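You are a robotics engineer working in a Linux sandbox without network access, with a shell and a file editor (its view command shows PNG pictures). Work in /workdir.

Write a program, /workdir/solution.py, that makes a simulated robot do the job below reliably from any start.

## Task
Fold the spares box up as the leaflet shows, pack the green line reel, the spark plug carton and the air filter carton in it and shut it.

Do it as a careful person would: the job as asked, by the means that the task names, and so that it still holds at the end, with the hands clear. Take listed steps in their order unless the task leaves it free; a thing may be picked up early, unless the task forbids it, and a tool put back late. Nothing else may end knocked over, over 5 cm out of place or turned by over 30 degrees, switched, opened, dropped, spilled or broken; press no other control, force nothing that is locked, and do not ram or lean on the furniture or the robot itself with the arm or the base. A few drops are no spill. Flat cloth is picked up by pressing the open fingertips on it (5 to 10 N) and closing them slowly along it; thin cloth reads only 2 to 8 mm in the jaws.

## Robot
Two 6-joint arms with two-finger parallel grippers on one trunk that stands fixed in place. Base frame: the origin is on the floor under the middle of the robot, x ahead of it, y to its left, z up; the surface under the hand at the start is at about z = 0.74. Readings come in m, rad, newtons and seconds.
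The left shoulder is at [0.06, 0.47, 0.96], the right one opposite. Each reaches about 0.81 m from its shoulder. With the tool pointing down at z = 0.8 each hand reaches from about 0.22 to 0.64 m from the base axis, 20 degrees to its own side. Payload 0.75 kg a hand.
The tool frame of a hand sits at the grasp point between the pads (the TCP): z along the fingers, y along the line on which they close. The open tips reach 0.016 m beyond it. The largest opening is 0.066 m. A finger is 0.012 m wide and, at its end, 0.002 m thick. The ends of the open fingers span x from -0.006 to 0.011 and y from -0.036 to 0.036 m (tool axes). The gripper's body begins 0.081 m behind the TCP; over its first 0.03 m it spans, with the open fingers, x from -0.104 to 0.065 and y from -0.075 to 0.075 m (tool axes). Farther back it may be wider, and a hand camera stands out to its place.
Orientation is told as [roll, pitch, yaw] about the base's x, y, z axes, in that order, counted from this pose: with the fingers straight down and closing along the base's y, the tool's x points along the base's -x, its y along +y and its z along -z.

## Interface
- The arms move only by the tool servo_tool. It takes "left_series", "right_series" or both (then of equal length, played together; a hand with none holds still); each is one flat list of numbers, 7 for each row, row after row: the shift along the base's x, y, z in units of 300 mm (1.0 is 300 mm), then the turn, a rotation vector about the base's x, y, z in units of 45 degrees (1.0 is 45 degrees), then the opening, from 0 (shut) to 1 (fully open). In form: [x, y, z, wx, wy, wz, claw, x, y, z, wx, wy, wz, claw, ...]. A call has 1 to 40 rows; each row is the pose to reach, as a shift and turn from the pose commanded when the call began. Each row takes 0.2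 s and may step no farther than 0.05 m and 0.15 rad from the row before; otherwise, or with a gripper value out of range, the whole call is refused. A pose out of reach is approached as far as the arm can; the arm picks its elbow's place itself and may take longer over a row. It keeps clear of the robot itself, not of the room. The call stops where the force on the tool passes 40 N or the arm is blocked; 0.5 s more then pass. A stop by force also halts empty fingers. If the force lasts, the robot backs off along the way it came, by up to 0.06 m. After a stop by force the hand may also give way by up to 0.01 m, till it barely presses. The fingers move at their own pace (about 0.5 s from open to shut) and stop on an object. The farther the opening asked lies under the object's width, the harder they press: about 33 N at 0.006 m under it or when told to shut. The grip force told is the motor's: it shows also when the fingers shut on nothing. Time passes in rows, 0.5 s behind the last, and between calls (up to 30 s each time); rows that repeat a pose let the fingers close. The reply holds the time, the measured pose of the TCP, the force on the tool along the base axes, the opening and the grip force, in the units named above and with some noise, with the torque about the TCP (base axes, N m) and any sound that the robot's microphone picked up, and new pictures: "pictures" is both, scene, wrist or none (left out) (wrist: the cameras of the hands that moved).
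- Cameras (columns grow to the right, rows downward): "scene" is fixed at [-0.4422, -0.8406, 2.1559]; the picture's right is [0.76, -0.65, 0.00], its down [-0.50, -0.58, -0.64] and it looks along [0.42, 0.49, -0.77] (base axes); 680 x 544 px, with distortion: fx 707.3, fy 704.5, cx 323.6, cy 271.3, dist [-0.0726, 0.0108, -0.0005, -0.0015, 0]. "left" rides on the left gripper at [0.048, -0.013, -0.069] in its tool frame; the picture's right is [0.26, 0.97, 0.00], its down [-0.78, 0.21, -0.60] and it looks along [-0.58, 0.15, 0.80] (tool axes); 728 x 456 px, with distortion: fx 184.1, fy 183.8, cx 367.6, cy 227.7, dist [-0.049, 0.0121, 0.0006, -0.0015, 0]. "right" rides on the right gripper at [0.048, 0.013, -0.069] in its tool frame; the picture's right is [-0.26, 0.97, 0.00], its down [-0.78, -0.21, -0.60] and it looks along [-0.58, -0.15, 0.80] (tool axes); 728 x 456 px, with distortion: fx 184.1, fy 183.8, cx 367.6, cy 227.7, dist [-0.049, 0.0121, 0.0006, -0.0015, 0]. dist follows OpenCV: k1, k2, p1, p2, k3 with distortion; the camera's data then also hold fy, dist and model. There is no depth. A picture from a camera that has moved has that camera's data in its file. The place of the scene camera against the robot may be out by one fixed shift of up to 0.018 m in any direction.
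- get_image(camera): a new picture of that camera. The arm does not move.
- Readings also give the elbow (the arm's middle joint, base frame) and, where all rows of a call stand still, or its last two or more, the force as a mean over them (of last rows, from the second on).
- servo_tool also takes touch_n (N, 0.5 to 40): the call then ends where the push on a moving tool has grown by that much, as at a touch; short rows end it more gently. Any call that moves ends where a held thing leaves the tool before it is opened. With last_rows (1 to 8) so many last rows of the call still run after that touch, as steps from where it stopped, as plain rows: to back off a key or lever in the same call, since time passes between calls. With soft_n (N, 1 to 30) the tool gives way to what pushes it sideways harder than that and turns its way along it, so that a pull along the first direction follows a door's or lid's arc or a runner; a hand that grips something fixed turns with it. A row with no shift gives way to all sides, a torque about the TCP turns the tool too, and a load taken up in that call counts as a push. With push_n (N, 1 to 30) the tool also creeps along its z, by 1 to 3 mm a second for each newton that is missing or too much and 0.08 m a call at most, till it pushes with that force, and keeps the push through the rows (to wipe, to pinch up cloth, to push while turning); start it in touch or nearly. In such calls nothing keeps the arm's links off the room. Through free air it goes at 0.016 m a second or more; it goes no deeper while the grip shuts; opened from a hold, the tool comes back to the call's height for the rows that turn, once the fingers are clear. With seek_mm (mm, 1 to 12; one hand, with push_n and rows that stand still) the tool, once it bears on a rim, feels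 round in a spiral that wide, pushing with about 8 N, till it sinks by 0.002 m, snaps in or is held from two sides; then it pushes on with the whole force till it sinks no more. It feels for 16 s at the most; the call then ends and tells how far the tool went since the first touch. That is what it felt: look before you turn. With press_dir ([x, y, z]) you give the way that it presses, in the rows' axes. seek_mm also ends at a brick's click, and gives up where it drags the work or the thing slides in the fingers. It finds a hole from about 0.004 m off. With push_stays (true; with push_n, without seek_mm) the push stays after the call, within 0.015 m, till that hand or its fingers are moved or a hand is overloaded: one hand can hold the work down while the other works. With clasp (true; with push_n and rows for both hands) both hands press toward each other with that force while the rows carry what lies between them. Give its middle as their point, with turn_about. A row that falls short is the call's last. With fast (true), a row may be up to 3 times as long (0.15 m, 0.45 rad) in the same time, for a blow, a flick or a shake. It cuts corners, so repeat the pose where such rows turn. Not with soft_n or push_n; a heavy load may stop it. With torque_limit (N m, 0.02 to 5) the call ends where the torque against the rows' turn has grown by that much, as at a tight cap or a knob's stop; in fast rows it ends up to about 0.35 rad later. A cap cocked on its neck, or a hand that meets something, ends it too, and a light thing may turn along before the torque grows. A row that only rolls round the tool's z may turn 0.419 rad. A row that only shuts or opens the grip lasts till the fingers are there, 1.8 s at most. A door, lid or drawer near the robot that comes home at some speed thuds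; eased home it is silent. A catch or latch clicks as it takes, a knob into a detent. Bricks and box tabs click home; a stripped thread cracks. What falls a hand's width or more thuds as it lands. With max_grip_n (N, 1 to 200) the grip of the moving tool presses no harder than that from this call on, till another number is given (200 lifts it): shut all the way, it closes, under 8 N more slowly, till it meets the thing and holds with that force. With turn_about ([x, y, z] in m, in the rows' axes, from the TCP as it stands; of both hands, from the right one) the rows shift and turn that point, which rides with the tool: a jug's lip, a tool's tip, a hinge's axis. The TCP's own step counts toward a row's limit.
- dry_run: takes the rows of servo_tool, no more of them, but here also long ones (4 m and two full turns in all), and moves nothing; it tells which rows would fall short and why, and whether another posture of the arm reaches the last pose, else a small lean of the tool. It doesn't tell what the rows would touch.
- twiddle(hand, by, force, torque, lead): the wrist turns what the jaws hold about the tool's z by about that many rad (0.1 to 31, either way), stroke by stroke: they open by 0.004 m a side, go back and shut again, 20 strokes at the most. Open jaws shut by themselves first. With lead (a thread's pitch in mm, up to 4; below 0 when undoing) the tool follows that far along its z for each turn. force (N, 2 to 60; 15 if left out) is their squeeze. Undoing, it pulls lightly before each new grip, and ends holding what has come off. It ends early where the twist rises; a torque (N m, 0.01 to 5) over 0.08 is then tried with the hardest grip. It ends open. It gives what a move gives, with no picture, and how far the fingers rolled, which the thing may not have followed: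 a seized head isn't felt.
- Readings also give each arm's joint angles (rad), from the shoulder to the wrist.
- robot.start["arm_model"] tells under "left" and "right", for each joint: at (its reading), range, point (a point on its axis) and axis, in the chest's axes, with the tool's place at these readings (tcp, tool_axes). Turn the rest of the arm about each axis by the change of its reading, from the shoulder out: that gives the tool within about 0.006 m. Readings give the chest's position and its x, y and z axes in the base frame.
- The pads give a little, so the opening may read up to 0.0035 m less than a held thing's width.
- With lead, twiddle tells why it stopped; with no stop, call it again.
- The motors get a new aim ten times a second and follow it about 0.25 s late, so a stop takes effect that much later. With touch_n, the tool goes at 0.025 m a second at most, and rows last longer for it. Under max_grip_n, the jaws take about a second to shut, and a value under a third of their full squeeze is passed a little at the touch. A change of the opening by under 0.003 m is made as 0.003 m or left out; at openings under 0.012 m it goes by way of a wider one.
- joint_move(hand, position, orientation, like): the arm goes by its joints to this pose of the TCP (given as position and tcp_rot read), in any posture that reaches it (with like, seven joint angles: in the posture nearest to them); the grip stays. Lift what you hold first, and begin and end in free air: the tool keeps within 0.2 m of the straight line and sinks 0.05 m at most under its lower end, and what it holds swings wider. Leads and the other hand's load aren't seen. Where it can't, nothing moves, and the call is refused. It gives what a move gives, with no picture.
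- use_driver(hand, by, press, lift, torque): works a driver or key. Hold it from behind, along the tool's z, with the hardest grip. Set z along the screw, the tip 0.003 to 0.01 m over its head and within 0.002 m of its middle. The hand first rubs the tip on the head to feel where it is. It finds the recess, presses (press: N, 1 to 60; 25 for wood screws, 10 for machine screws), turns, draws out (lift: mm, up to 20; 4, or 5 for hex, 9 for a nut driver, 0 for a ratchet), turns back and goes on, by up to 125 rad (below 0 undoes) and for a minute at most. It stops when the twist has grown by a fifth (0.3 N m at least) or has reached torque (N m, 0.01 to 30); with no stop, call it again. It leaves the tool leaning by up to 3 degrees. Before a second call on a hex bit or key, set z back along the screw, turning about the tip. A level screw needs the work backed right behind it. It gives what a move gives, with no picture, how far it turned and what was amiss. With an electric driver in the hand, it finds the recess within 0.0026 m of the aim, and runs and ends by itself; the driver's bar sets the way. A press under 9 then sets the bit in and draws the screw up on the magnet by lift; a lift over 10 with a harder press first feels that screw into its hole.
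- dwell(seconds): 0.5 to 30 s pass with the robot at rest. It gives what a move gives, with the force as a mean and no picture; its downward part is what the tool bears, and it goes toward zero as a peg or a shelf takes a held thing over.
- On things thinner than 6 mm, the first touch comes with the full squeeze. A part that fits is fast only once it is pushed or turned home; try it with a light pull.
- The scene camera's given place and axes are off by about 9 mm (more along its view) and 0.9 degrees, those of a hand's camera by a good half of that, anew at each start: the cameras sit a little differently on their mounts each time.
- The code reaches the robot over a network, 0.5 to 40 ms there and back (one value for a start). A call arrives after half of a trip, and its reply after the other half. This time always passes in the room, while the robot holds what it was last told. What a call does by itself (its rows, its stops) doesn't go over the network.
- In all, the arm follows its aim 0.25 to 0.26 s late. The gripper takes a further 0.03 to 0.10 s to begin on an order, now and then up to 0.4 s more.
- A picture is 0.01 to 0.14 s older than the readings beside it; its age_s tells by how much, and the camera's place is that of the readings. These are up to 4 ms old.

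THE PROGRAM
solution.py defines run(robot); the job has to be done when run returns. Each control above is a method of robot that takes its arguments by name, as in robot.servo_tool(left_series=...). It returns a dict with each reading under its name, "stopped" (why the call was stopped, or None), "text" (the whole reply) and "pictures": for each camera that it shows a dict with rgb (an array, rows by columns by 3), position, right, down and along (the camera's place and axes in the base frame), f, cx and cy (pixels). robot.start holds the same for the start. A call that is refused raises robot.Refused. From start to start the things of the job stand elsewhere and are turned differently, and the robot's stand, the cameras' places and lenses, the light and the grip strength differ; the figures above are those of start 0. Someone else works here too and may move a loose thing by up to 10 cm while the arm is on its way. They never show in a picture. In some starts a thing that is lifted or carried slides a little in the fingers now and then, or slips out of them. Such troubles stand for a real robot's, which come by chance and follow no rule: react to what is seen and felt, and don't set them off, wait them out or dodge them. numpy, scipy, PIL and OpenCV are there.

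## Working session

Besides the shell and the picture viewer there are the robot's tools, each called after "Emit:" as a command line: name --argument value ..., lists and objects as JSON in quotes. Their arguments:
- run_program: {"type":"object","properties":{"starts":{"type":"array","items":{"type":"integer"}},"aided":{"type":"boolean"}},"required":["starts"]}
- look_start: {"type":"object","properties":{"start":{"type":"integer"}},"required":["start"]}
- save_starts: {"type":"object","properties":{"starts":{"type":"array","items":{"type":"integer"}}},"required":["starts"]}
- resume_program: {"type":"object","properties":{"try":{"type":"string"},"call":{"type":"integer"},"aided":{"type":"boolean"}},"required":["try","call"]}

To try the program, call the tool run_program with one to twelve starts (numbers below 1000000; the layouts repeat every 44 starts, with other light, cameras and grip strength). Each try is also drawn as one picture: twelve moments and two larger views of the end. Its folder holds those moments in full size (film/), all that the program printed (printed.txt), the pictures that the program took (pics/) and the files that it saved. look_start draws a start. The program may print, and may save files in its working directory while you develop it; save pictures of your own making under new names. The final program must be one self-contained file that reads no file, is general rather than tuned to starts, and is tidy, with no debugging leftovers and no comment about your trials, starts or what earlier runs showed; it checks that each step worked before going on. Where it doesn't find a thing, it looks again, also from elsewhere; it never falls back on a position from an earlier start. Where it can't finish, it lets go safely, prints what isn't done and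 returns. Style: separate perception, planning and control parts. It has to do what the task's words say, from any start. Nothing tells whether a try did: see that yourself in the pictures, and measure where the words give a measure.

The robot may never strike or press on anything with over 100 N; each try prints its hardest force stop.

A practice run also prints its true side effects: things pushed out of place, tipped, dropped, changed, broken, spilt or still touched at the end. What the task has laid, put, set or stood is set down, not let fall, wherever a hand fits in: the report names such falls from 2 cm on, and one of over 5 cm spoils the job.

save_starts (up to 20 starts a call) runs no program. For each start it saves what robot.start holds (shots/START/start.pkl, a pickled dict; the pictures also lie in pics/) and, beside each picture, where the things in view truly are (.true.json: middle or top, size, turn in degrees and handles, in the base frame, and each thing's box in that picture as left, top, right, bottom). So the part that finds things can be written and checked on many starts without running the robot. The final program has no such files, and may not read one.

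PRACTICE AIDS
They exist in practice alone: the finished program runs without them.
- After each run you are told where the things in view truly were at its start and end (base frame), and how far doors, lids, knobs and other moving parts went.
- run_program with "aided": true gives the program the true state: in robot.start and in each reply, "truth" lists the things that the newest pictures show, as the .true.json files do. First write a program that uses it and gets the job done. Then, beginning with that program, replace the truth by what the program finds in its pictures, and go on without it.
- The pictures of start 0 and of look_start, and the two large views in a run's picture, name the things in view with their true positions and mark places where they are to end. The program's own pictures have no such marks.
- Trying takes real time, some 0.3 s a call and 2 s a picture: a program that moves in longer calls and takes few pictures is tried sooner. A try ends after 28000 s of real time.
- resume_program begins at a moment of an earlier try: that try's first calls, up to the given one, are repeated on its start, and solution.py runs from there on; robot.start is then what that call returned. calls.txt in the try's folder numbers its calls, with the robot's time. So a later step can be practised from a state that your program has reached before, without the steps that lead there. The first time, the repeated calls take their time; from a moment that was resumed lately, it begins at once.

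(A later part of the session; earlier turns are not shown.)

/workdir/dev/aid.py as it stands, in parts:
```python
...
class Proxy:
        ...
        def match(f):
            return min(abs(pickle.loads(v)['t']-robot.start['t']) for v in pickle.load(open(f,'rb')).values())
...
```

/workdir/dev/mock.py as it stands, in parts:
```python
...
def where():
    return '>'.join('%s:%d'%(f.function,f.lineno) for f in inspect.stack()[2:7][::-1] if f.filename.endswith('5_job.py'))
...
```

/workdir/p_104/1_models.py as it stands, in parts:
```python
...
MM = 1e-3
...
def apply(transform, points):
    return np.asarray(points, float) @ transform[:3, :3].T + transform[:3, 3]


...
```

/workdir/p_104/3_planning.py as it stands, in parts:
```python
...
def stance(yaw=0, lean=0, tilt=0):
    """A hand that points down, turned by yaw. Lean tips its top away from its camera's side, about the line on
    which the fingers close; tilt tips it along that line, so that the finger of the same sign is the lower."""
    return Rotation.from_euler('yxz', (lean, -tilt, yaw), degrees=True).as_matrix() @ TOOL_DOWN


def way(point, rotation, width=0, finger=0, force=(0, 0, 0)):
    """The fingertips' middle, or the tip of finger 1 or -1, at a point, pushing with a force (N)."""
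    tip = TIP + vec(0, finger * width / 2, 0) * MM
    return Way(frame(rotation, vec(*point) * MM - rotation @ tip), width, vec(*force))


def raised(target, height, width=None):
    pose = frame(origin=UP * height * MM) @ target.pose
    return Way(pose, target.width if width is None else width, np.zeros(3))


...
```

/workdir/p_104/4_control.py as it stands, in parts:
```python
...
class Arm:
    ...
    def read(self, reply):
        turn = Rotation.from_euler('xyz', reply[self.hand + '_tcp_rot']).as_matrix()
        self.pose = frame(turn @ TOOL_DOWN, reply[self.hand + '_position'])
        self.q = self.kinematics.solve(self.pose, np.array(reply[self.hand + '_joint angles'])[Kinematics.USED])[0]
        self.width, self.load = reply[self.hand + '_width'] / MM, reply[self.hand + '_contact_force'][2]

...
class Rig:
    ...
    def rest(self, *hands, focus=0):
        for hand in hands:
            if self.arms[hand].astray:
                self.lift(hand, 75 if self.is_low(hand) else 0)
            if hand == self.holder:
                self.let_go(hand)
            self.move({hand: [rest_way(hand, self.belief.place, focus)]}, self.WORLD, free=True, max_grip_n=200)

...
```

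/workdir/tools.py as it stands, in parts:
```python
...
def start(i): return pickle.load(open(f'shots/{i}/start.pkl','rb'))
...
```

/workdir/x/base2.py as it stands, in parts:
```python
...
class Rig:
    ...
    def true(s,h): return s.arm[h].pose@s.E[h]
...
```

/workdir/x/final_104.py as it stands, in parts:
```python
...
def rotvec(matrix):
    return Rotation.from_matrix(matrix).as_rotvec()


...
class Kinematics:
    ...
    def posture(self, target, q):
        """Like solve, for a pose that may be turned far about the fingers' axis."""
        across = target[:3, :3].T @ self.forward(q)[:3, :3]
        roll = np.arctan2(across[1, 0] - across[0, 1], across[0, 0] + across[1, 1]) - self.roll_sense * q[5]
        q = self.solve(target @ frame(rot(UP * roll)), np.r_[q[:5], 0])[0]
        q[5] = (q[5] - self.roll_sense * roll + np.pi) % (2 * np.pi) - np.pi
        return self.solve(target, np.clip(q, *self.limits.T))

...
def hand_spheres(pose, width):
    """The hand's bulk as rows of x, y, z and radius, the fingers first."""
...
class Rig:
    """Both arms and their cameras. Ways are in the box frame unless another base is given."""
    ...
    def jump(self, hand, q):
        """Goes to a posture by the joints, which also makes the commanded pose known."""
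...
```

View /workdir/v/a.png

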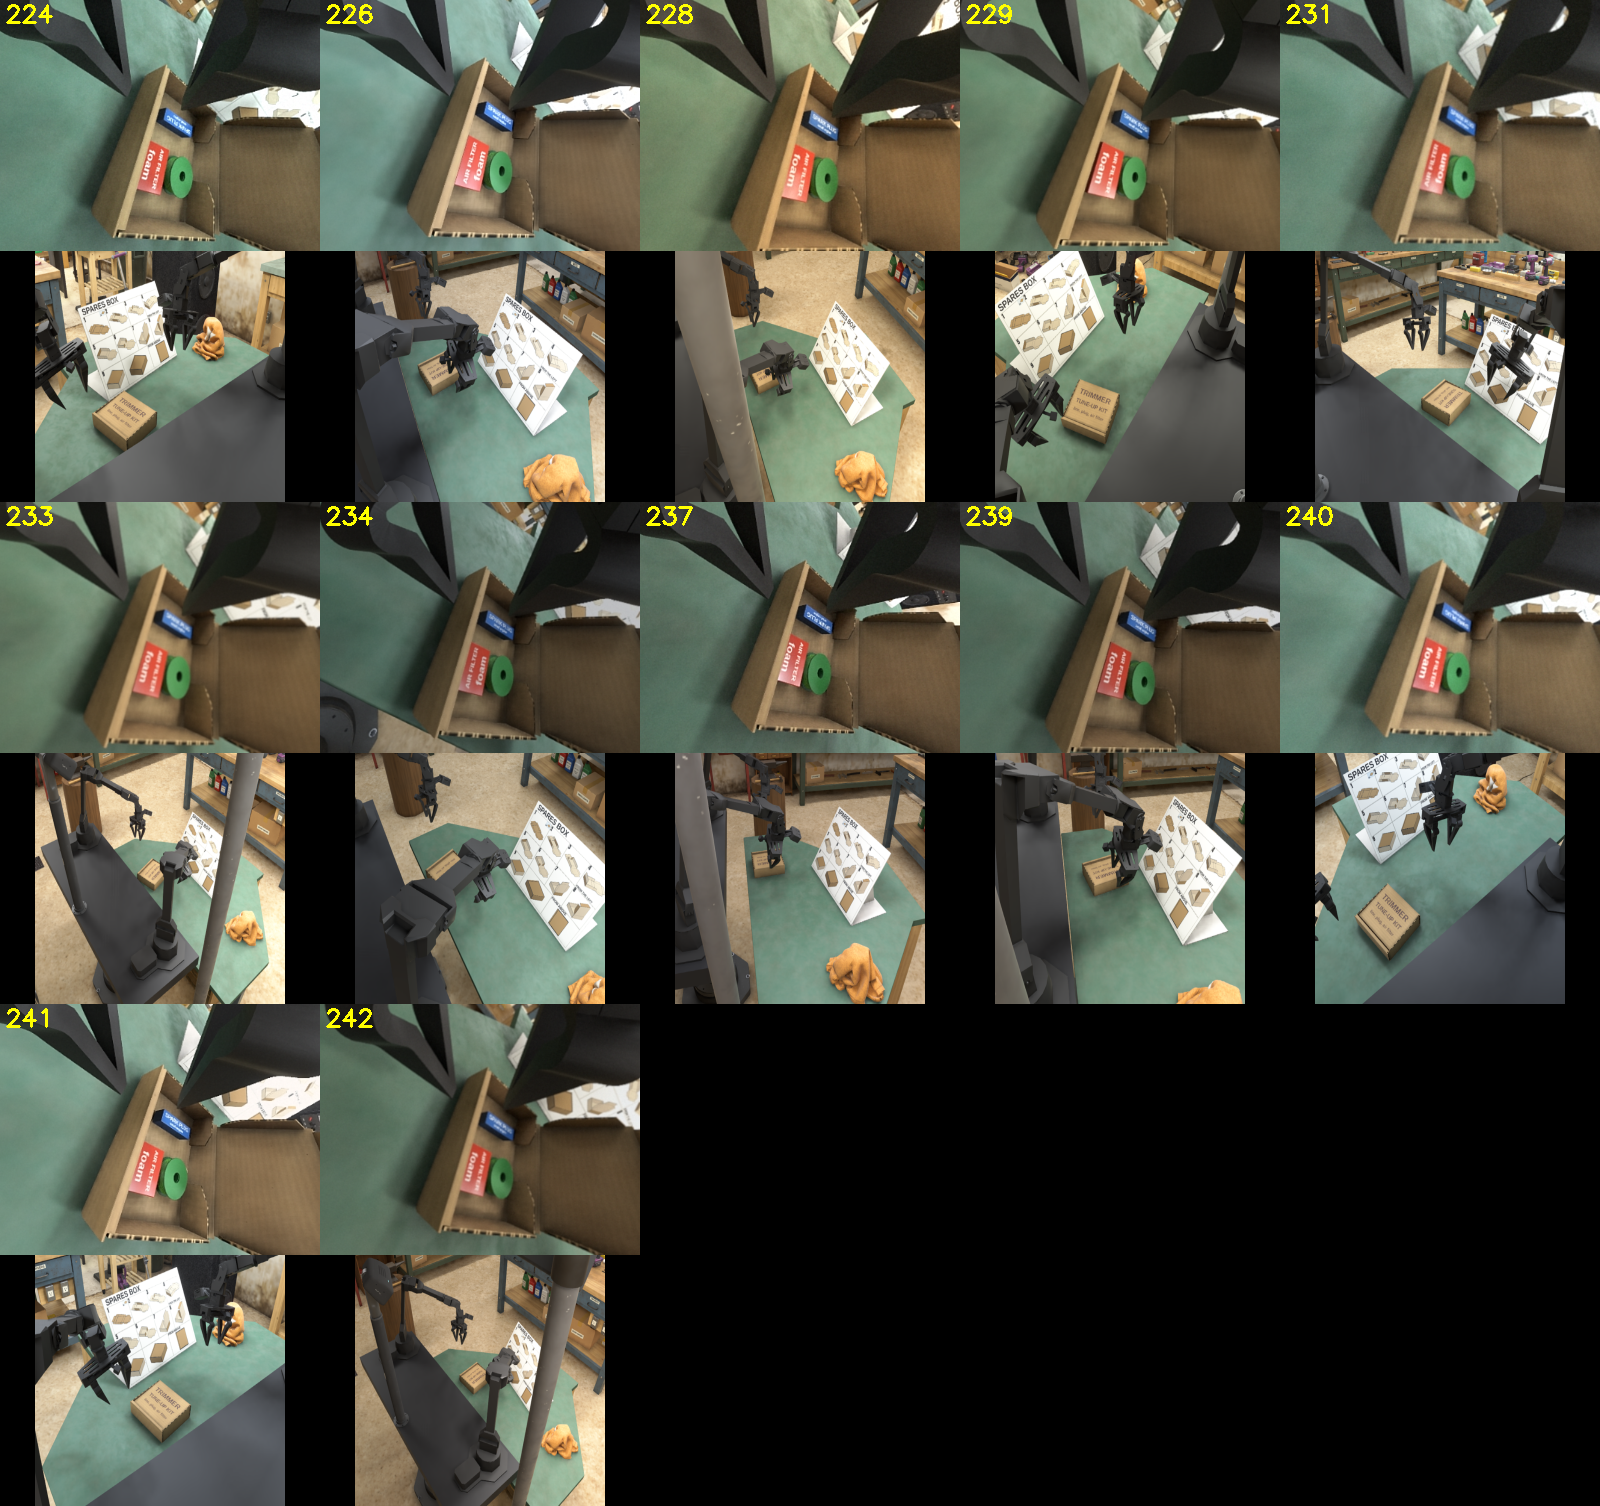

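```bash
cd /workdir && grep -n "joint_move" runs/104_start231/calls.txt | cut -c1-200; echo; grep -n "joint_move" runs/104_start226/calls.txt | cut -c1-200; echo; n=$(grep -n "joint_move" runs/104_start231/calls.txt | tail -2 | head -1 | cut -d: -f1); sed -n "$((n-8)),$((n+4))p" runs/104_start231/calls.txt | cut -c1-200; n=$(grep -n "joint_move" runs/104_start231/calls.txt | tail -1 | cut -d: -f1); echo; sed -n "$((n-8)),$((n+4))p" runs/104_start231/calls.txt | cut -c1-200
```

```text
1:1 1.1 s joint_move
3:3 3.3 s joint_move
22:22 35.8 s joint_move
272:272 459.0 s joint_move

1:1 1.0 s joint_move
3:3 3.0 s joint_move
290:290 489.5 s joint_move

14 26.6 s get_image
15 28.3 s servo_tool
16 31.7 s servo_tool
17 31.7 s get_image
18 32.7 s servo_tool
19 32.7 s get_image
20 33.5 s servo_tool
21 35.1 s servo_tool
22 35.8 s joint_move
23 39.3 s servo_tool
24 40.0 s servo_tool
25 40.8 s servo_tool
26 41.5 s servo_tool

264 443.2 s servo_tool
265 444.3 s servo_tool
266 445.5 s servo_tool
267 446.6 s servo_tool
268 447.8 s servo_tool
269 450.1 s servo_tool
270 456.7 s servo_tool
271 458.3 s servo_tool
272 459.0 s joint_move
273 460.9 s servo_tool
274 461.6 s servo_tool
275 461.6 s get_image
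276 461.7 s get_image
```

```bash
cd /workdir && sed -n 1,60p runs/104_start231/calls.txt | tr '\n' ';' ; echo; ls runs/104_start231; ls runs/104_start231/pics | grep png | head -24; python3 - <<'E'
import glob,cv2,numpy as np
ps=sorted(glob.glob('runs/104_start231/pics/*.png'),key=lambda p:int(p.split('/')[-1].split('_')[0]))
ps=[p for p in ps if 'scene' not in p][6:18]
ims=[]
for p in ps:
    a=np.ascontiguousarray(cv2.resize(cv2.imread(p),(546,342))); cv2.putText(a,p.split('/')[-1],(5,22),0,.7,(0,255,255),2); ims.append(a)
cv2.imwrite('v/b.png',np.vstack([np.hstack(ims[i:i+3]) for i in range(0,12,3)]))
E
```

```text
1 1.1 s joint_move;2 1.8 s servo_tool;3 3.3 s joint_move;4 4.0 s servo_tool;5 4.0 s get_image;6 4.2 s get_image;7 5.8 s servo_tool;8 7.3 s servo_tool;9 7.3 s get_image;10 7.4 s get_image;11 24.8 s servo_tool;12 26.5 s servo_tool;13 26.5 s get_image;14 26.6 s get_image;15 28.3 s servo_tool;16 31.7 s servo_tool;17 31.7 s get_image;18 32.7 s servo_tool;19 32.7 s get_image;20 33.5 s servo_tool;21 35.1 s servo_tool;22 35.8 s joint_move;23 39.3 s servo_tool;24 40.0 s servo_tool;25 40.8 s servo_tool;26 41.5 s servo_tool;27 42.2 s servo_tool;28 43.0 s servo_tool;29 43.0 s get_image;30 43.1 s get_image;31 44.6 s servo_tool;32 46.5 s servo_tool;33 46.5 s get_image;34 47.5 s servo_tool;35 47.6 s get_image;36 48.4 s servo_tool;37 49.5 s servo_tool;38 52.6 s servo_tool;39 56.4 s servo_tool;40 57.1 s servo_tool;41 57.9 s servo_tool;42 58.6 s servo_tool;43 59.6 s servo_tool;44 60.9 s servo_tool;45 63.1 s servo_tool;46 64.8 s servo_tool;47 67.0 s servo_tool;48 67.7 s servo_tool;49 67.8 s get_image;50 67.8 s get_image;51 69.2 s servo_tool;52 72.8 s servo_tool;53 72.8 s get_image;54 73.8 s servo_tool;55 73.8 s get_image;56 75.1 s servo_tool;57 75.9 s servo_tool;58 76.6 s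 servo_tool;59 77.7 s servo_tool;60 81.3 s servo_tool;
calls.txt
film
film.png
pics
printed.txt
solution.py
000_left.png
000_right.png
000_scene.png
005_left.png
006_right.png
010_left.png
011_right.png
015_left.png
016_right.png
020_left.png
022_left.png
033_left.png
034_right.png
038_left.png
040_left.png
057_left.png
058_right.png
062_left.png
064_left.png
084_left.png
085_right.png
089_left.png
091_left.png
109_left.png
```

View /workdir/v/b.png

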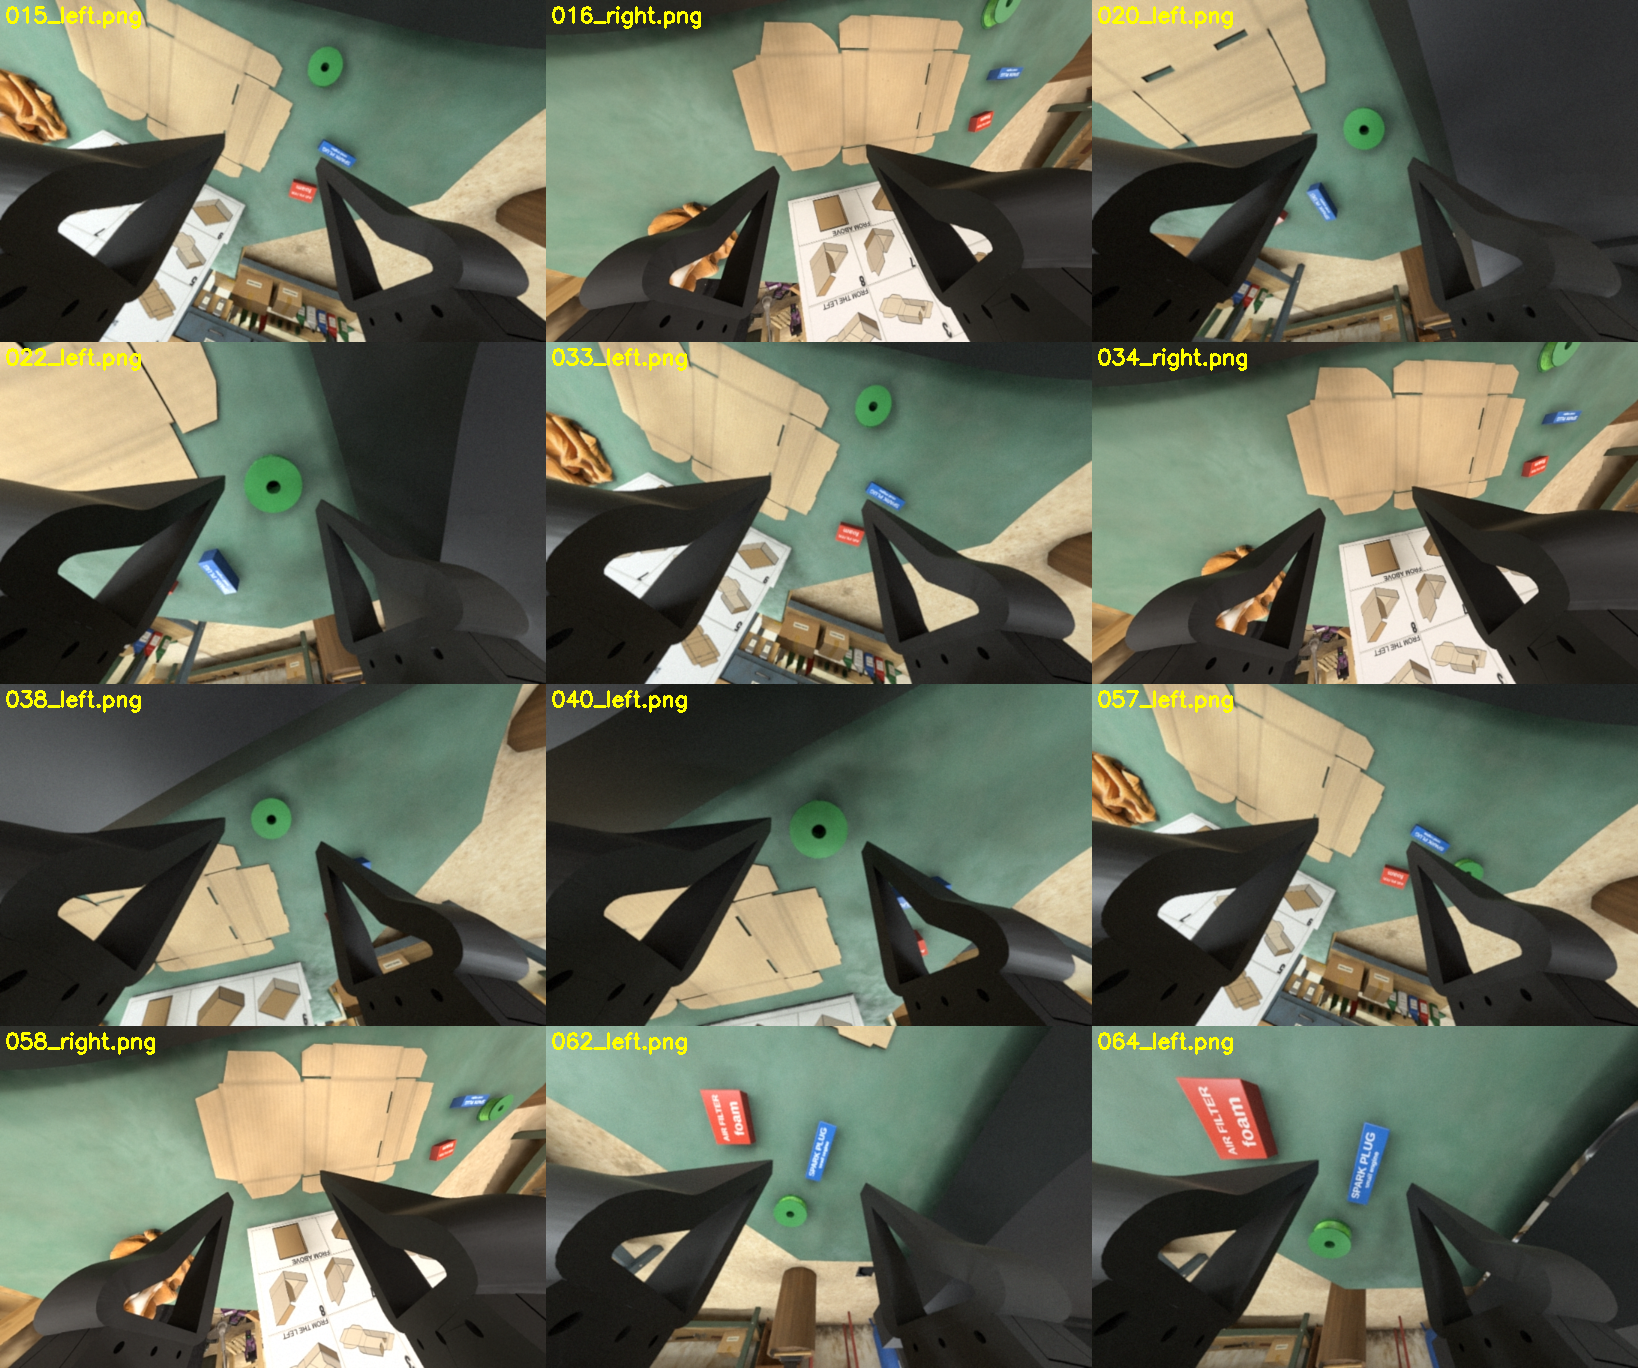

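```bash
cd /workdir && cat > solution.py <<'E'
def run(robot):
    print(robot.start.get('stopped'))
    print(robot.start['text'])
E
sed -n '/^Carry = /,$p' p/3_planning.py; sed -n '/^class Room/,/^class /p' p/3_planning.py | head -120
```

```text
Carry = namedtuple('Carry', 'hand name grip size target')


class Carrier:
    """Chooses how a hand takes a spare, so that it fits in both where it takes it and where it puts it."""

    def __init__(self, room, belief, spares, name):
        self.room, self.box, self.name, self.here = room, belief.box, name, spares[name]
        inward = np.cross(UP, OUTLINE_ALONG)
        sheets = [folded(belief.angles, OUTLINE + inward * depth * MM)[::2] for depth in (0, 15)]
        self.card = apply(belief.box, np.concatenate(sheets))
        self.others = {other: place for other, place in spares.items() if other != name}
        self.obstacles = as_spheres(np.concatenate([self.card[self.card[:, 2] > TABLE + 0.008]] + [
            apply(place, spare_hull(other)) for other, place in self.others.items()]))

    def grips(self):
        """Ways of holding the spare, in its own frame, each with the size between the fingers; the plainest first."""
        length, width, _ = SIZES[self.name]
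        yaws = {REEL: np.arange(0, 360, 30), PLUG: (0, 180), FILTER: (0, 90, 180, 270)}[self.name]
        choices = grid(yaws, np.arange(-42, 43, 7), (0, -7, 7))
        for yaw, lean, tilt in sorted(choices, key=lambda choice: abs(choice[1] - 7) + 4 * abs(choice[2])):
            rotation, size = stance(yaw, lean, tilt), length if yaw % 180 else width
            yield way((*(rotation[:2, 2] * 6), 6 + 5 * sin(abs(lean))), rotation, min(size + 24, FULL_OPENING)), size

    def fits(self, hand, target):
        for height in (0, 30, 60):
            lifted = raised(target, height)
            spheres = hand_spheres(lifted.pose, target.width)
            if (self.room.for_hand(hand, lifted, np.zeros((1, 3)), 0)[0] < 0.002
                    or (spheres[:, 2] - spheres[:, 3])[FINGER_SPHERES:].min() < TABLE + 0.008
                    or clearance(spheres, self.obstacles) < 0.003):
                return False
        arm = self.room.kinematics[hand]
        q, miss = arm.posture(target.pose, arm.home)
        return miss < MM and abs(q[5]) < 2.9

    def fitting_grips(self, hand, place):
        return ((grip, size) for grip, size in self.grips() if self.fits(hand, in_frame(place, grip)))

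    def plan(self, hand, targets):
        """A carry to the first of the target frames that can be served, or None."""
        turns = [frame(rot(UP * turn)) for turn in np.radians(np.arange(0, 360, 30 if self.name == REEL else 180))]
        grips = list(islice(self.fitting_grips(hand, self.here), 40))
        for target in targets if grips else ():
            turned = sorted((target @ turn for turn in turns), key=lambda place: gap(place, self.here)[1])
            for (grip, size), place in product(grips, turned):
                if self.fits(hand, in_frame(place, grip._replace(width=size + 10))):
                    return Carry(hand, self.name, grip, size, place)
        return None

    def in_box(self):
        """A carry to the spare's own slot, or else to a free place in the box near it."""
        shifts = grid(np.arange(-84, 85, 6), np.arange(-60, 61, 6), (0,) if self.name == REEL else (0, 90))
        shifts = shifts[np.argsort(np.linalg.norm(shifts * (1, 1, 0.2), axis=1))]
        places = (self.box @ level_frame(u * MM, v * MM, np.radians(yaw), FACE * MM)
                  for u, v, yaw in SLOTS[self.name] + shifts)
        hull = spare_hull(self.name)
        free = (place for place in places if is_packed(self.box, self.name, place)
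                and clearance(as_spheres(apply(place, hull)), self.obstacles) > 0.004)
        return self.plan('left', islice(free, 30))

    def on_table(self, spots, costs):
        """A few distinct frames at free ones of these spots, the cheapest first."""
        table = self.room.table
        margins = [table.rim_distance(spots) - 0.045, table.obstacle_distance(spots) - 0.05,
                   np.linalg.norm(spots[:, None] - self.card[:, :2], axis=2).min(1) - 0.06]
        margins += [np.linalg.norm(spots - place[:2, 3], axis=1) - 0.085 for place in self.others.values()]
        costs = costs - 10 * np.minimum(np.min(margins, 0), 0)
        for _ in range(8):
            best = spots[np.argmin(costs)]
            for turn in (0, np.pi / 2):
                yield level_frame(*best, rotvec(self.here[:3, :3])[2] + turn, TABLE)
            costs[np.linalg.norm(spots - best, axis=1) < 0.025] = np.inf

    def beyond(self, line):
        """A carry to the table on the left of a line in y."""
        spots = grid(np.arange(0.26, 0.56, 0.01), np.arange(line, 0.6, 0.01))
        costs = np.linalg.norm(spots - self.here[:2, 3], axis=1) + np.abs(spots[:, 0] - 0.38)
        return self.plan('left', self.on_table(spots, costs))

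    def within_reach(self):
        """A carry by the right hand to where the left one can take the spare."""
        spots = grid(np.arange(0.26, 0.56, 0.01), np.arange(-0.3, 0.1, 0.01))
        places = self.on_table(spots, np.linalg.norm(spots - self.room.kinematics['left'].shoulder[:2], axis=1))
        return self.plan('right', (place for place in places if any(self.fitting_grips('left', place))))
class Room:
    """Tells how much room there is for the box and the hands, on this table and within the arms' reach."""

    REACH = 0.585
    BENCH_CORNER = 0.165, 0.835
    LEAFLET_SLOPE, LEAFLET_TOP = 0.55, 0.27

    def __init__(self, table, kinematics):
        self.table, self.kinematics = table, kinematics

    def for_hand(self, hand, target, places, height):
        """The least margin (m) of a way, for each place (x, y, yaw) of the frame in which it is given."""
        spheres = hand_spheres(target.pose, target.width)
        xy, z, radius = placed(places, spheres), spheres[:, 2] + height, spheres[:, 3]
        shoulder = self.kinematics[hand].shoulder
        reach = self.REACH - np.hypot(np.linalg.norm(xy[:, -1] - shoulder[:2], axis=1), z[-1] - shoulder[2])
        x_over, z_over = xy[..., 0] - self.BENCH_CORNER[0], z - self.BENCH_CORNER[1]
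        bench = np.where(z_over > 0, np.hypot(np.maximum(x_over, 0), z_over), x_over) - radius - 0.013
        foot = xy - np.outer(z - TABLE, (self.LEAFLET_SLOPE, 0))
        beside_leaflet = (xy[..., 0] > 0.42) & (foot[..., 0] > 0.36) & (z - radius < TABLE + self.LEAFLET_TOP)
        leaflet = np.where(beside_leaflet, self.table.obstacle_distance(foot) - radius - 0.004, 1)
        on_table = np.where(z < TABLE + 0.012, self.table.rim_distance(xy) - 0.006, 1)
        return np.min([reach, bench.min(1), leaflet.min(1), on_table.min(1)], 0)

    def for_step(self, step, angles, places, spares):
        card = folded(angles)[::5]
        xy = placed(places, card)
        margins = [np.where(xy[..., 0] > 0.3, self.table.obstacle_distance(xy) - 0.004, 1).min(1),
                   self.table.rim_distance(xy).min(1)]
        margins += [np.linalg.norm(xy - spare[:2, 3], axis=2).min(1) - 0.045 for spare in spares.values()]
        return np.min(margins + [self.for_hand(*need, places, TABLE + FACE * MM) for need in step.needs()], 0)

    def place_for(self, steps, angles, place, spares):
        """Where the box should lie for the first of the steps and for as many more as can be; None if it may stay."""
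        places = np.r_[place[None], grid(np.arange(0.3, 0.46, 0.005), np.arange(-0.1, 0.09, 0.01),
                                         np.radians(np.arange(-14, 15, 2)))]
        margin = self.for_step(steps[0], angles, places, spares)
        if margin[0] >= min(0, margin.max() - 0.005):
            return None
        for step, following in zip(steps, steps[1:]):
            angles = {**angles, **step.result}
            further = np.minimum(margin, self.for_step(following, angles, places, spares))
            if further.max() < 0.008:
                break
            margin = further
        effort = np.abs(places[:, 2]) + np.linalg.norm((places - place)[:, :2], axis=1)
        return places[np.argmax(np.minimum(margin, 0.03) - 0.02 * effort)]

    def front_line(self, steps, angles, place):
        """How far to the left the card will reach while it is folded."""
        farthest = placed(place[None], folded(angles))[..., 1].max()
        for k, step in enumerate(steps):
            better = self.place_for(steps[k:], angles, place, {})
            place = place if better is None else better
            farthest = max(farthest, placed(place[None], folded(angles))[..., 1].max())
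            angles = {**angles, **step.result}
        return farthest

    def drag_stance(self, hand, points):
        """A stance that leans towards the shoulder by as much as it takes to reach all these points."""
        farthest = max(self.kinematics[hand].shoulder[:2] - points[:, :2], key=np.linalg.norm)
        lean = np.arcsin(np.clip((np.linalg.norm(farthest) - self.REACH + 0.02) / 0.223, sin(15), sin(50)))
        return rot(np.cross(UP, (*unit(farthest), 0)) * lean) @ TOOL_DOWN


def drag_spots(angles):
    """Where the two hands press on the card to slide it."""
    lies_flat = max(angles[name] for name in ('front', 'top', 'inner')) < 5
    return {'left': vec(0, 140 if lies_flat else 5, FACE), 'right': vec(0, -165, FACE)}


def rest_way(hand, place, focus):
    """Where a hand waits, with a view of the box's near side (focus -1), its middle or its far side (1)."""
    x = np.clip(place[0] + np.interp(focus, (-1, 0, 1), (-0.035, -0.01, 0.03)), 0.3, 0.44)
    y = max(place[1] + 0.17, 0.12) if hand == 'left' else np.clip(place[1] - 0.22, -0.28, -0.15)
    lean = np.interp(focus, (-1, 0, 1), (20, 8, 0))
    return way(vec(x, y, TABLE + 0.17) / MM, stance(0, lean, 15 * OWN_SIDE[hand]), FULL_OPENING)


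def aside_way(hand):
    """Where a hand waits while the other one works on its side of the table."""
    return way(vec(0.34, 0.43 * OWN_SIDE[hand], TABLE + 0.2) / MM, stance(), FULL_OPENING)


def survey_way(hand, far):
    point = vec(0.44 if far else 0.3, 0.15 if hand == 'left' else -0.18, TABLE + 0.2)
    return way(point / MM, stance(lean=-15 * far), FULL_OPENING)


def seeking_ways(near):
    """Hands and their places from which to look for a spare, first those next to where it was last seen."""
    spots = (0.33, 0.2), (0.44, 0.2), (0.27, 0.12), (0.38, 0.3), (0.48, 0.09), (0.38, 0.05), (0.3, 0.42), (0.36, -0.2)
    return [('left' if y > 0 else 'right', way(vec(x, y, TABLE + 0.21) / MM, stance(lean=-10), FULL_OPENING))
            for x, y in sorted(spots, key=lambda spot: np.linalg.norm(spot - near))]


SLOTS = {REEL: (-30, -27, 0), PLUG: (36, -5, 90), FILTER: (-30, 23, 0)}


def is_packed(box, name, spare, leeway=0):
    """Whether a spare lies in the box, clear of the walls and of where the wings and the flap come down."""
    hull = apply(inverse(box) @ spare, spare_hull(name)) / MM
    return max(np.abs(hull[:, 0]).max() - 72, -62 - hull[:, 1].min(), hull[:, 1].max() - 54) < leeway


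Carry = namedtuple('Carry', 'hand name grip size target')


class Carrier:
```

Emit:
resume_program --try "104_start231" --call 20

```text
start 231: the program ran to its end; ended at 34 s after 0 calls; force stops 0; side effects: none; picture: runs/105_start231/film.png
truly, at the start (base frame, m): spares box middle [0.333, -0.069, 0.741], turned 170.0 degrees; green line reel middle [0.23, 0.14, 0.749], turned -102.0 degrees; spares box inside top [0.332, -0.071, 0.743], turned 170.0 degrees; spark plug carton middle [0.345, 0.21, 0.749], turned -102.0 degrees; air filter carton middle [0.443, 0.18, 0.748], turned -87.0 degrees; spares box back wall middle [0.316, -0.162, 0.741], turned to -0.0 degrees (shut 90.0, open 0.0); spares box left side middle [0.435, -0.088, 0.741], turned to 0.0 degrees (shut 90.0, open 0.0); spares box left back ear middle [0.418, -0.18, 0.741], turned to 0.0 degrees (shut 90.0, open 0.0); spares box front wall middle [0.35, 0.023, 0.741], turned to -0.0 degrees (shut 90.0, open 0.0); spares box right side middle [0.23, -0.051, 0.741], turned to 0.0 degrees (shut 90.0, open 0.0); spares box right back ear middle [0.214, -0.143, 0.741], turned to 0.0 degrees (shut 90.0, open 0.0); spares box wall top middle [0.354, 0.049, 0.741], turned to -0.0 degrees (shut 90.0, open 0.0); spares box left front ear middle [0.453, 0.007, 0.741], turned to -0.0 degrees (shut 90.0, open 0.0); spares box lid middle [0.3, -0.25, 0.741], turned to -0.0 degrees (shut 90.0, open 0.0); spares box leaflet middle [0.598, -0.159, 0.873], turned -100.0 degrees; spares box right front ear middle [0.248, 0.045, 0.741], turned to -0.0 degrees (shut 90.0, open 0.0)
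truly, at the end (base frame, m): spares box middle [0.333, -0.069, 0.741], turned 170.0 degrees; green line reel middle [0.23, 0.14, 0.749], turned -102.0 degrees; spares box inside top [0.332, -0.071, 0.743], turned 170.0 degrees; spark plug carton middle [0.345, 0.21, 0.749], turned -102.0 degrees; air filter carton middle [0.443, 0.18, 0.748], turned -87.0 degrees; spares box right front ear middle [0.248, 0.045, 0.741], turned to -0.0 degrees (shut 90.0, open 0.0); spares box inner wall middle [0.359, 0.074, 0.741], turned to 0.0 degrees (shut 90.0, open 0.0); spares box wall top middle [0.354, 0.049, 0.741], turned to -0.0 degrees (shut 90.0, open 0.0); spares box front wall middle [0.35, 0.023, 0.741], turned to -0.0 degrees (shut 90.0, open 0.0); spares box lid middle [0.3, -0.25, 0.741], turned to -0.0 degrees (shut 90.0, open 0.0); spares box lid flap middle [0.284, -0.333, 0.741], turned to 0.0 degrees (shut 90.0, open 0.0); spares box left lid wing middle [0.391, -0.269, 0.741], turned to 0.0 degrees (shut 90.0, open 0.0); spares box right side middle [0.23, -0.051, 0.741], turned to 0.0 degrees (shut 90.0, open 0.0); spares box back wall middle [0.316, -0.162, 0.741], turned to -0.0 degrees (shut 90.0, open 0.0); spares box right lid wing middle [0.207, -0.235, 0.741], turned to 0.0 degrees (shut 90.0, open 0.0); spares box left back ear middle [0.418, -0.18, 0.741], turned to 0.0 degrees (shut 90.0, open 0.0)
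truly, parts that move: spares box back wall turns from 90 (shut) to 0 (open) degrees: -0 at the start, -0 to -0 on the way, -0 at the end; spares box left side turns from 90 (shut) to 0 (open) degrees: 0 at the start, 0 to 0 on the way, 0 at the end; spares box left back ear turns from 90 (shut) to 0 (open) degrees: 0 at the start, 0 to 0 on the way, 0 at the end; spares box front wall turns from 90 (shut) to 0 (open) degrees: -0 at the start, -0 to -0 on the way, -0 at the end; spares box right side turns from 90 (shut) to 0 (open) degrees: 0 at the start, 0 to 0 on the way, 0 at the end; spares box right back ear turns from 90 (shut) to 0 (open) degrees: 0 at the start, 0 to 0 on the way, 0 at the end; spares box wall top turns from 90 (shut) to 0 (open) degrees: -0 at the start, -0 to -0 on the way, -0 at the end; spares box left front ear turns from 90 (shut) to 0 (open) degrees: -0 at the start, -0 to -0 on the way, -0 at the end
None
t: 33.5
left_position: [0.2323, 0.141, 0.7915]
left_tcp_rot: [-0.007, 0.14, 0.836]
left_contact_force: [1.0, -0.2, 1.7]
left_ft_torque: [0.08, 0.04, 0.04]
left_width: 0.066
left_grasp_force: 0.0
left_joint angles: [1.018, 0.377, 0.0, 2.056, 0.215, 0.674, 1.688]
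left_elbow: [0.1469, 0.3289, 1.2169]
left hand out of reach, approached as far as the arm can: row 1 (row 1: the arm would meet the robot's body; short by 0.007 m and 0.0 rad)
right_position: [0.3291, -0.2852, 0.924]
right_tcp_rot: [0.274, 0.12, -0.004]
right_contact_force: [0.9, 1.5, -0.9]
right_ft_torque: [0.02, -0.01, -0.01]
right_width: 0.066
right_grasp_force: 0.0
right_joint angles: [0.421, -0.007, 0.0, 2.084, 0.34, 1.084, 0.274]
right_elbow: [0.113, -0.447, 1.2603]
left joints allow a turn about the tool's z of: [1.745, 0.0]
chest position: [-0.0001, 0.0001, 0.9598]
chest axes: [[1.0, 0.0, 0.0], [0.0, 1.0, 0.0], [0.0, 0.0, 1.0]]
```

```bash
cd /workdir && cp x/final_104.py solution.py; d=$(ls -d runs/* | sort | tail -1); echo $d; cat $d/printed.txt
```

```text
runs/105_start231
None
t: 33.5
left_position: [0.2323, 0.141, 0.7915]
left_tcp_rot: [-0.007, 0.14, 0.836]
left_contact_force: [1.0, -0.2, 1.7]
left_ft_torque: [0.08, 0.04, 0.04]
left_width: 0.066
left_grasp_force: 0.0
left_joint angles: [1.018, 0.377, 0.0, 2.056, 0.215, 0.674, 1.688]
left_elbow: [0.1469, 0.3289, 1.2169]
left hand out of reach, approached as far as the arm can: row 1 (row 1: the arm would meet the robot's body; short by 0.007 m and 0.0 rad)
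right_position: [0.3291, -0.2852, 0.924]
right_tcp_rot: [0.274, 0.12, -0.004]
right_contact_force: [0.9, 1.5, -0.9]
right_ft_torque: [0.02, -0.01, -0.01]
right_width: 0.066
right_grasp_force: 0.0
right_joint angles: [0.421, -0.007, 0.0, 2.084, 0.34, 1.084, 0.274]
right_elbow: [0.113, -0.447, 1.2603]
left joints allow a turn about the tool's z of: [1.745, 0.0]
chest position: [-0.0001, 0.0001, 0.9598]
chest axes: [[1.0, 0.0, 0.0], [0.0, 1.0, 0.0], [0.0, 0.0, 1.0]]
```

```bash
cd /workdir && python3 - <<'E'
import glob,json
seen={}
for d in glob.glob('shots/*'):
    try: s=int(d.split('/')[-1])
    except: continue
    for f in glob.glob(d+'/**/*.true.json',recursive=True):
        j=json.load(open(f)); items=j if isinstance(j,list) else j.get('things',j)
        it=items.items() if isinstance(items,dict) else [(i.get('name'),i) for i in items]
        for n,i in it:
            if n in('green line reel','spark plug carton','air filter carton'):
                seen[(s%44,n)]=i.get('middle')
print(len({k[0] for k in seen}))
print(sorted((round(v[0],3),round(v[1],3),k) for k,v in seen.items() if v and v[0]<0.275))
E
sed -n '/^def stance/,/^def way/p;/^def way/,/^def raised/p' p/3_planning.py
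head -n -5 x/final_104.py > solution.py; cat >> solution.py <<'E'


def run(robot):
    rig = Rig(robot)
    arm = rig.arms['left']
    rig.jump('left', arm.kinematics.posture(way((300, 140, 900), stance(0, 7), 66).pose, arm.q)[0])
    for x in (215, 230, 245):
        for lean in (0, 7, 14, 21, 28):
            line = []
            for yaw in range(-90, 91, 15):
                t = way((x, 140, 747), stance(yaw, lean), 66)
                m = []
                for h in (0, 30, 60):
                    s = hand_spheres(raised(t, h).pose, 66)
                    xo, zo = s[:, 0] - .165, s[:, 2] - .835
                    m.append((np.where(zo > 0, np.hypot(np.maximum(xo, 0), zo), xo) - s[:, 3] - .013).min())
                rows = []
                for h in (110, 60, 30, 0):
                    p = raised(t, h).pose
                    rows += [*(p[:3, 3] - arm.command[:3, 3]) / .3, *rotvec(p[:3, :3] @ arm.command[:3, :3].T) / (np.pi / 4), 1]
                text = robot.dry_run(left_series=[float(v) for v in rows])['text']
                short = re.findall(r'short by ([\d.]+)', text)
                line.append('%4.0f%s' % (min(m) * 1000, ('B%02.0f' % (1000 * max(map(float, short or [0])))) if 'body' in text else ('x  ' if short else '   ')))
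            print(x, '%2d' % lean, ' '.join(line))
    print(text)
E
```

```text
44
[]
def stance(yaw=0, lean=0, tilt=0):
    """A hand that points down, turned by yaw. Lean tips its top away from its camera's side, about the line on
    which the fingers close; tilt tips it along that line, so that the finger of the same sign is the lower."""
    return Rotation.from_euler('yxz', (lean, -tilt, yaw), degrees=True).as_matrix() @ TOOL_DOWN


def way(point, rotation, width=0, finger=0, force=(0, 0, 0)):
def way(point, rotation, width=0, finger=0, force=(0, 0, 0)):
    """The fingertips' middle, or the tip of finger 1 or -1, at a point, pushing with a force (N)."""
    tip = TIP + vec(0, finger * width / 2, 0) * MM
    return Way(frame(rotation, vec(*point) * MM - rotation @ tip), width, vec(*force))


def raised(target, height, width=None):
```

Emit:
run_program --starts '[11]' --aided true

```text
start 11: the program ran to its end; ended at 8 s after 196 calls; force stops 0; side effects: none; picture: runs/106_start11/film.png
truly, at the start (base frame, m): spares box middle [0.333, -0.069, 0.741], turned 170.0 degrees; green line reel middle [0.23, 0.14, 0.749], turned -102.0 degrees; spares box inside top [0.332, -0.071, 0.743], turned 170.0 degrees; spark plug carton middle [0.345, 0.21, 0.749], turned -102.0 degrees; air filter carton middle [0.443, 0.18, 0.748], turned -87.0 degrees; spares box right side middle [0.23, -0.051, 0.741], turned to 0.0 degrees (shut 90.0, open 0.0); spares box back wall middle [0.316, -0.162, 0.741], turned to -0.0 degrees (shut 90.0, open 0.0); spares box right back ear middle [0.214, -0.143, 0.741], turned to 0.0 degrees (shut 90.0, open 0.0); spares box front wall middle [0.35, 0.023, 0.741], turned to -0.0 degrees (shut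 90.0, open 0.0); spares box right front ear middle [0.248, 0.045, 0.741], turned to -0.0 degrees (shut 90.0, open 0.0); spares box wall top middle [0.354, 0.049, 0.741], turned to -0.0 degrees (shut 90.0, open 0.0); spares box left side middle [0.435, -0.088, 0.741], turned to 0.0 degrees (shut 90.0, open 0.0); spares box lid middle [0.3, -0.25, 0.741], turned to -0.0 degrees (shut 90.0, open 0.0); spares box left back ear middle [0.418, -0.18, 0.741], turned to 0.0 degrees (shut 90.0, open 0.0); spares box right lid wing middle [0.207, -0.235, 0.741], turned to 0.0 degrees (shut 90.0, open 0.0); spares box inner wall middle [0.359, 0.074, 0.741], turned to 0.0 degrees (shut 90.0, open 0.0)
truly, at the end (base frame, m): spares box middle [0.333, -0.069, 0.741], turned 170.0 degrees; green line reel middle [0.23, 0.14, 0.749], turned -102.0 degrees; spares box inside top [0.332, -0.071, 0.743], turned 170.0 degrees; spark plug carton middle [0.345, 0.21, 0.749], turned -102.0 degrees; air filter carton middle [0.443, 0.18, 0.748], turned -87.0 degrees; spares box inner wall middle [0.359, 0.074, 0.741], turned to 0.0 degrees (shut 90.0, open 0.0); spares box wall top middle [0.354, 0.049, 0.741], turned to -0.0 degrees (shut 90.0, open 0.0); spares box right front ear middle [0.248, 0.045, 0.741], turned to -0.0 degrees (shut 90.0, open 0.0); spares box front wall middle [0.35, 0.023, 0.741], turned to -0.0 degrees (shut 90.0, open 0.0); spares box left front ear middle [0.453, 0.007, 0.741], turned to -0.0 degrees (shut 90.0, open 0.0); spares box right side middle [0.23, -0.051, 0.741], turned to 0.0 degrees (shut 90.0, open 0.0); spares box back wall middle [0.316, -0.162, 0.741], turned to -0.0 degrees (shut 90.0, open 0.0); spares box right back ear middle [0.214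, -0.143, 0.741], turned to 0.0 degrees (shut 90.0, open 0.0); spares box left side middle [0.435, -0.088, 0.741], turned to 0.0 degrees (shut 90.0, open 0.0); spares box lid middle [0.3, -0.25, 0.741], turned to -0.0 degrees (shut 90.0, open 0.0); spares box left back ear middle [0.418, -0.18, 0.741], turned to 0.0 degrees (shut 90.0, open 0.0)
truly, parts that move: spares box right side turns from 90 (shut) to 0 (open) degrees: 0 at the start, 0 to 0 on the way, 0 at the end; spares box back wall turns from 90 (shut) to 0 (open) degrees: -0 at the start, -0 to -0 on the way, -0 at the end; spares box right back ear turns from 90 (shut) to 0 (open) degrees: 0 at the start, 0 to 0 on the way, 0 at the end; spares box front wall turns from 90 (shut) to 0 (open) degrees: -0 at the start, -0 to -0 on the way, -0 at the end; spares box right front ear turns from 90 (shut) to 0 (open) degrees: -0 at the start, -0 to -0 on the way, -0 at the end; spares box wall top turns from 90 (shut) to 0 (open) degrees: -0 at the start, -0 to -0 on the way, -0 at the end; spares box left side turns from 90 (shut) to 0 (open) degrees: 0 at the start, 0 to 0 on the way, 0 at the end; spares box lid turns from 90 (shut) to 0 (open) degrees: -0 at the start, -0 to -0 on the way, -0 at the end
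215  0  -28B22  -25B22  -20B18  -16B06  -23B17  -25B26  -25B05  -25B26  -23B17  -16B06  -20B18  -25B22  -28B21
215  7  -28B23  -23B22  -15B16   -6B30  -11B04  -14     -15     -14     -11B04   -6B29  -15B16  -23B22  -28B23
215 14  -28B23  -20B20  -11B13    0B20    0      -2      -3      -2       0       0B20  -11B13  -20B20  -28B23
215 21  -28B25  -18B20   -9B09    5B33   11      10       9      10      11       5B33   -9B08  -18B19  -28B25
215 28  -28B26  -23B19   -6B04    9      18      22      22      22      18       9      -6B04  -23B18  -28B26
230  0  -13B19  -10B21   -5B17   -1B04   -9     -14     -16     -14      -9      -1B04   -5B16  -10B21  -13B17
230  7  -13B20   -8B18   -2B10    8B24    2      -1      -3      -1       2       8B21   -2B09   -8B18  -13B20
230 14  -14B24   -9B15    1B30   15      14      11      10      11      14      15       1B29   -9B14  -14B24
230 21  -18B27  -10B11    5      20      25      24      23      24      25      20       5     -10B10  -18B27
230 28  -24B32  -10B06    9      24      33      36      36      36      33      24       9     -10B05  -24B32
245  0   -3      -0       5      13       6       1      -1       1       6      13       5      -0      -3   
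245  7   -4B04    1      10      22      17      13      12      13      17      22      10       1      -4B04
245 14   -6B09    2      14      29      28      26      25      26      28      29      14       2      -6B07
245 21   -9B15    3      19      35      39      38      38      38      39      35      19       3      -9B14
245 28  -11B21    4      24      39      48      51      50      51      48      39      24       4     -11B21
left hand would fall short: row 4 (row 4: the arm would meet the robot's body; short by 0.021 m and 0.0 rad; no clear posture reaches the last pose from here; it does with the tool turned by [-0.192, 0.157, -0.087] rad about the base axes)
```

```bash
cd /workdir && cp x/final_104.py solution.py; d=$(ls -d runs/* | sort | tail -1); echo $d; cat $d/printed.txt
```

```text
runs/106_start11
215  0  -28B22  -25B22  -20B18  -16B06  -23B17  -25B26  -25B05  -25B26  -23B17  -16B06  -20B18  -25B22  -28B21
215  7  -28B23  -23B22  -15B16   -6B30  -11B04  -14     -15     -14     -11B04   -6B29  -15B16  -23B22  -28B23
215 14  -28B23  -20B20  -11B13    0B20    0      -2      -3      -2       0       0B20  -11B13  -20B20  -28B23
215 21  -28B25  -18B20   -9B09    5B33   11      10       9      10      11       5B33   -9B08  -18B19  -28B25
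215 28  -28B26  -23B19   -6B04    9      18      22      22      22      18       9      -6B04  -23B18  -28B26
230  0  -13B19  -10B21   -5B17   -1B04   -9     -14     -16     -14      -9      -1B04   -5B16  -10B21  -13B17
230  7  -13B20   -8B18   -2B10    8B24    2      -1      -3      -1       2       8B21   -2B09   -8B18  -13B20
230 14  -14B24   -9B15    1B30   15      14      11      10      11      14      15       1B29   -9B14  -14B24
230 21  -18B27  -10B11    5      20      25      24      23      24      25      20       5     -10B10  -18B27
230 28  -24B32  -10B06    9      24      33      36      36      36      33      24       9     -10B05  -24B32
245  0   -3      -0       5      13       6       1      -1       1       6      13       5      -0      -3   
245  7   -4B04    1      10      22      17      13      12      13      17      22      10       1      -4B04
245 14   -6B09    2      14      29      28      26      25      26      28      29      14       2      -6B07
245 21   -9B15    3      19      35      39      38      38      38      39      35      19       3      -9B14
245 28  -11B21    4      24      39      48      51      50      51      48      39      24       4     -11B21
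left hand would fall short: row 4 (row 4: the arm would meet the robot's body; short by 0.021 m and 0.0 rad; no clear posture reaches the last pose from here; it does with the tool turned by [-0.192, 0.157, -0.087] rad about the base axes)
```

```bash
cd /workdir && cat > t61.py <<'E'
import re,numpy as np
from solution import *
data=[]
for l in open('runs/106_start11/printed.txt'):
    if not re.match(r'2\d\d ',l): continue
    x,lean=int(l[:3]),int(l[4:6]); rest=l[7:]
    for k,yaw in enumerate(range(-90,91,15)):
        c=rest[8*k:8*k+7]; data.append((x,lean,yaw,int(c[:4]),'B' in c))
res=[]
for cx in range(10,70,5):
  for cy in range(40,85,5):
    for cz in (-81,-95,-110):
      out=[]
      for x,lean,yaw,m,b in data:
        t=way((x,140,747),stance(yaw,lean),66); mm=[]
        for h in (0,30,60):
            s=apply(raised(t,h).pose,np.array([(cx,cy,cz),(cx,-cy,cz)])*MM)
            xo,zo=s[:,0]-.165,s[:,2]-.835
            mm.append(np.where(zo>0,np.hypot(np.maximum(xo,0),zo),xo).min()*1000)
        out.append((min(mm),m,b))
      out=np.array(out); ok=out[out[:,1]>=0]
      worst=ok[ok[:,2]>0,0].max(); lost=((ok[:,2]==0)&(ok[:,0]<=worst+4)).sum()
      res.append((lost,worst.round(1),cx,cy,cz,(ok[:,2]==0).sum()))
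print(sorted(res)[:12])
import glob,json
f=sorted(glob.glob('shots/11/**/*.true.json',recursive=True))[0]; print(open(f).read()[:300])
E
python3 t61.py; grep -ho "green line reel middle \[[0-9.]*" -r runs/*/*.txt 2>/dev/null | head -1
```

```text
[(np.int64(6), np.float64(34.1), 25, 40, -81, np.int64(95)), (np.int64(6), np.float64(36.8), 20, 40, -81, np.int64(95)), (np.int64(8), np.float64(25.1), 30, 50, -81, np.int64(95)), (np.int64(8), np.float64(26.6), 20, 55, -81, np.int64(95)), (np.int64(8), np.float64(28.3), 30, 45, -81, np.int64(95)), (np.int64(8), np.float64(30.4), 35, 40, -81, np.int64(95)), (np.int64(8), np.float64(30.7), 25, 45, -81, np.int64(95)), (np.int64(10), np.float64(21.0), 25, 60, -81, np.int64(95)), (np.int64(10), np.float64(23.2), 20, 60, -81, np.int64(95)), (np.int64(10), np.float64(23.3), 35, 50, -81, np.int64(95)), (np.int64(10), np.float64(26.5), 35, 45, -81, np.int64(95)), (np.int64(10), np.float64(29.3), 15, 55, -81, np.int64(95))]
{"time_s": 0.0, "things": [{"name": "spares box", "centre": [0.333, -0.069, 0.741], "size": [0.163, 0.143, 0.003], "yaw": 170.0, "tilt": 0, "foot_top_z": [0.74, 0.743], "box": [153, 9, 265, 162]}, {"name": "green line reel", "centre": [0.23, 0.14, 0.749], "size": [0.048, 0.048, 0.018], "yaw": -102.0
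```

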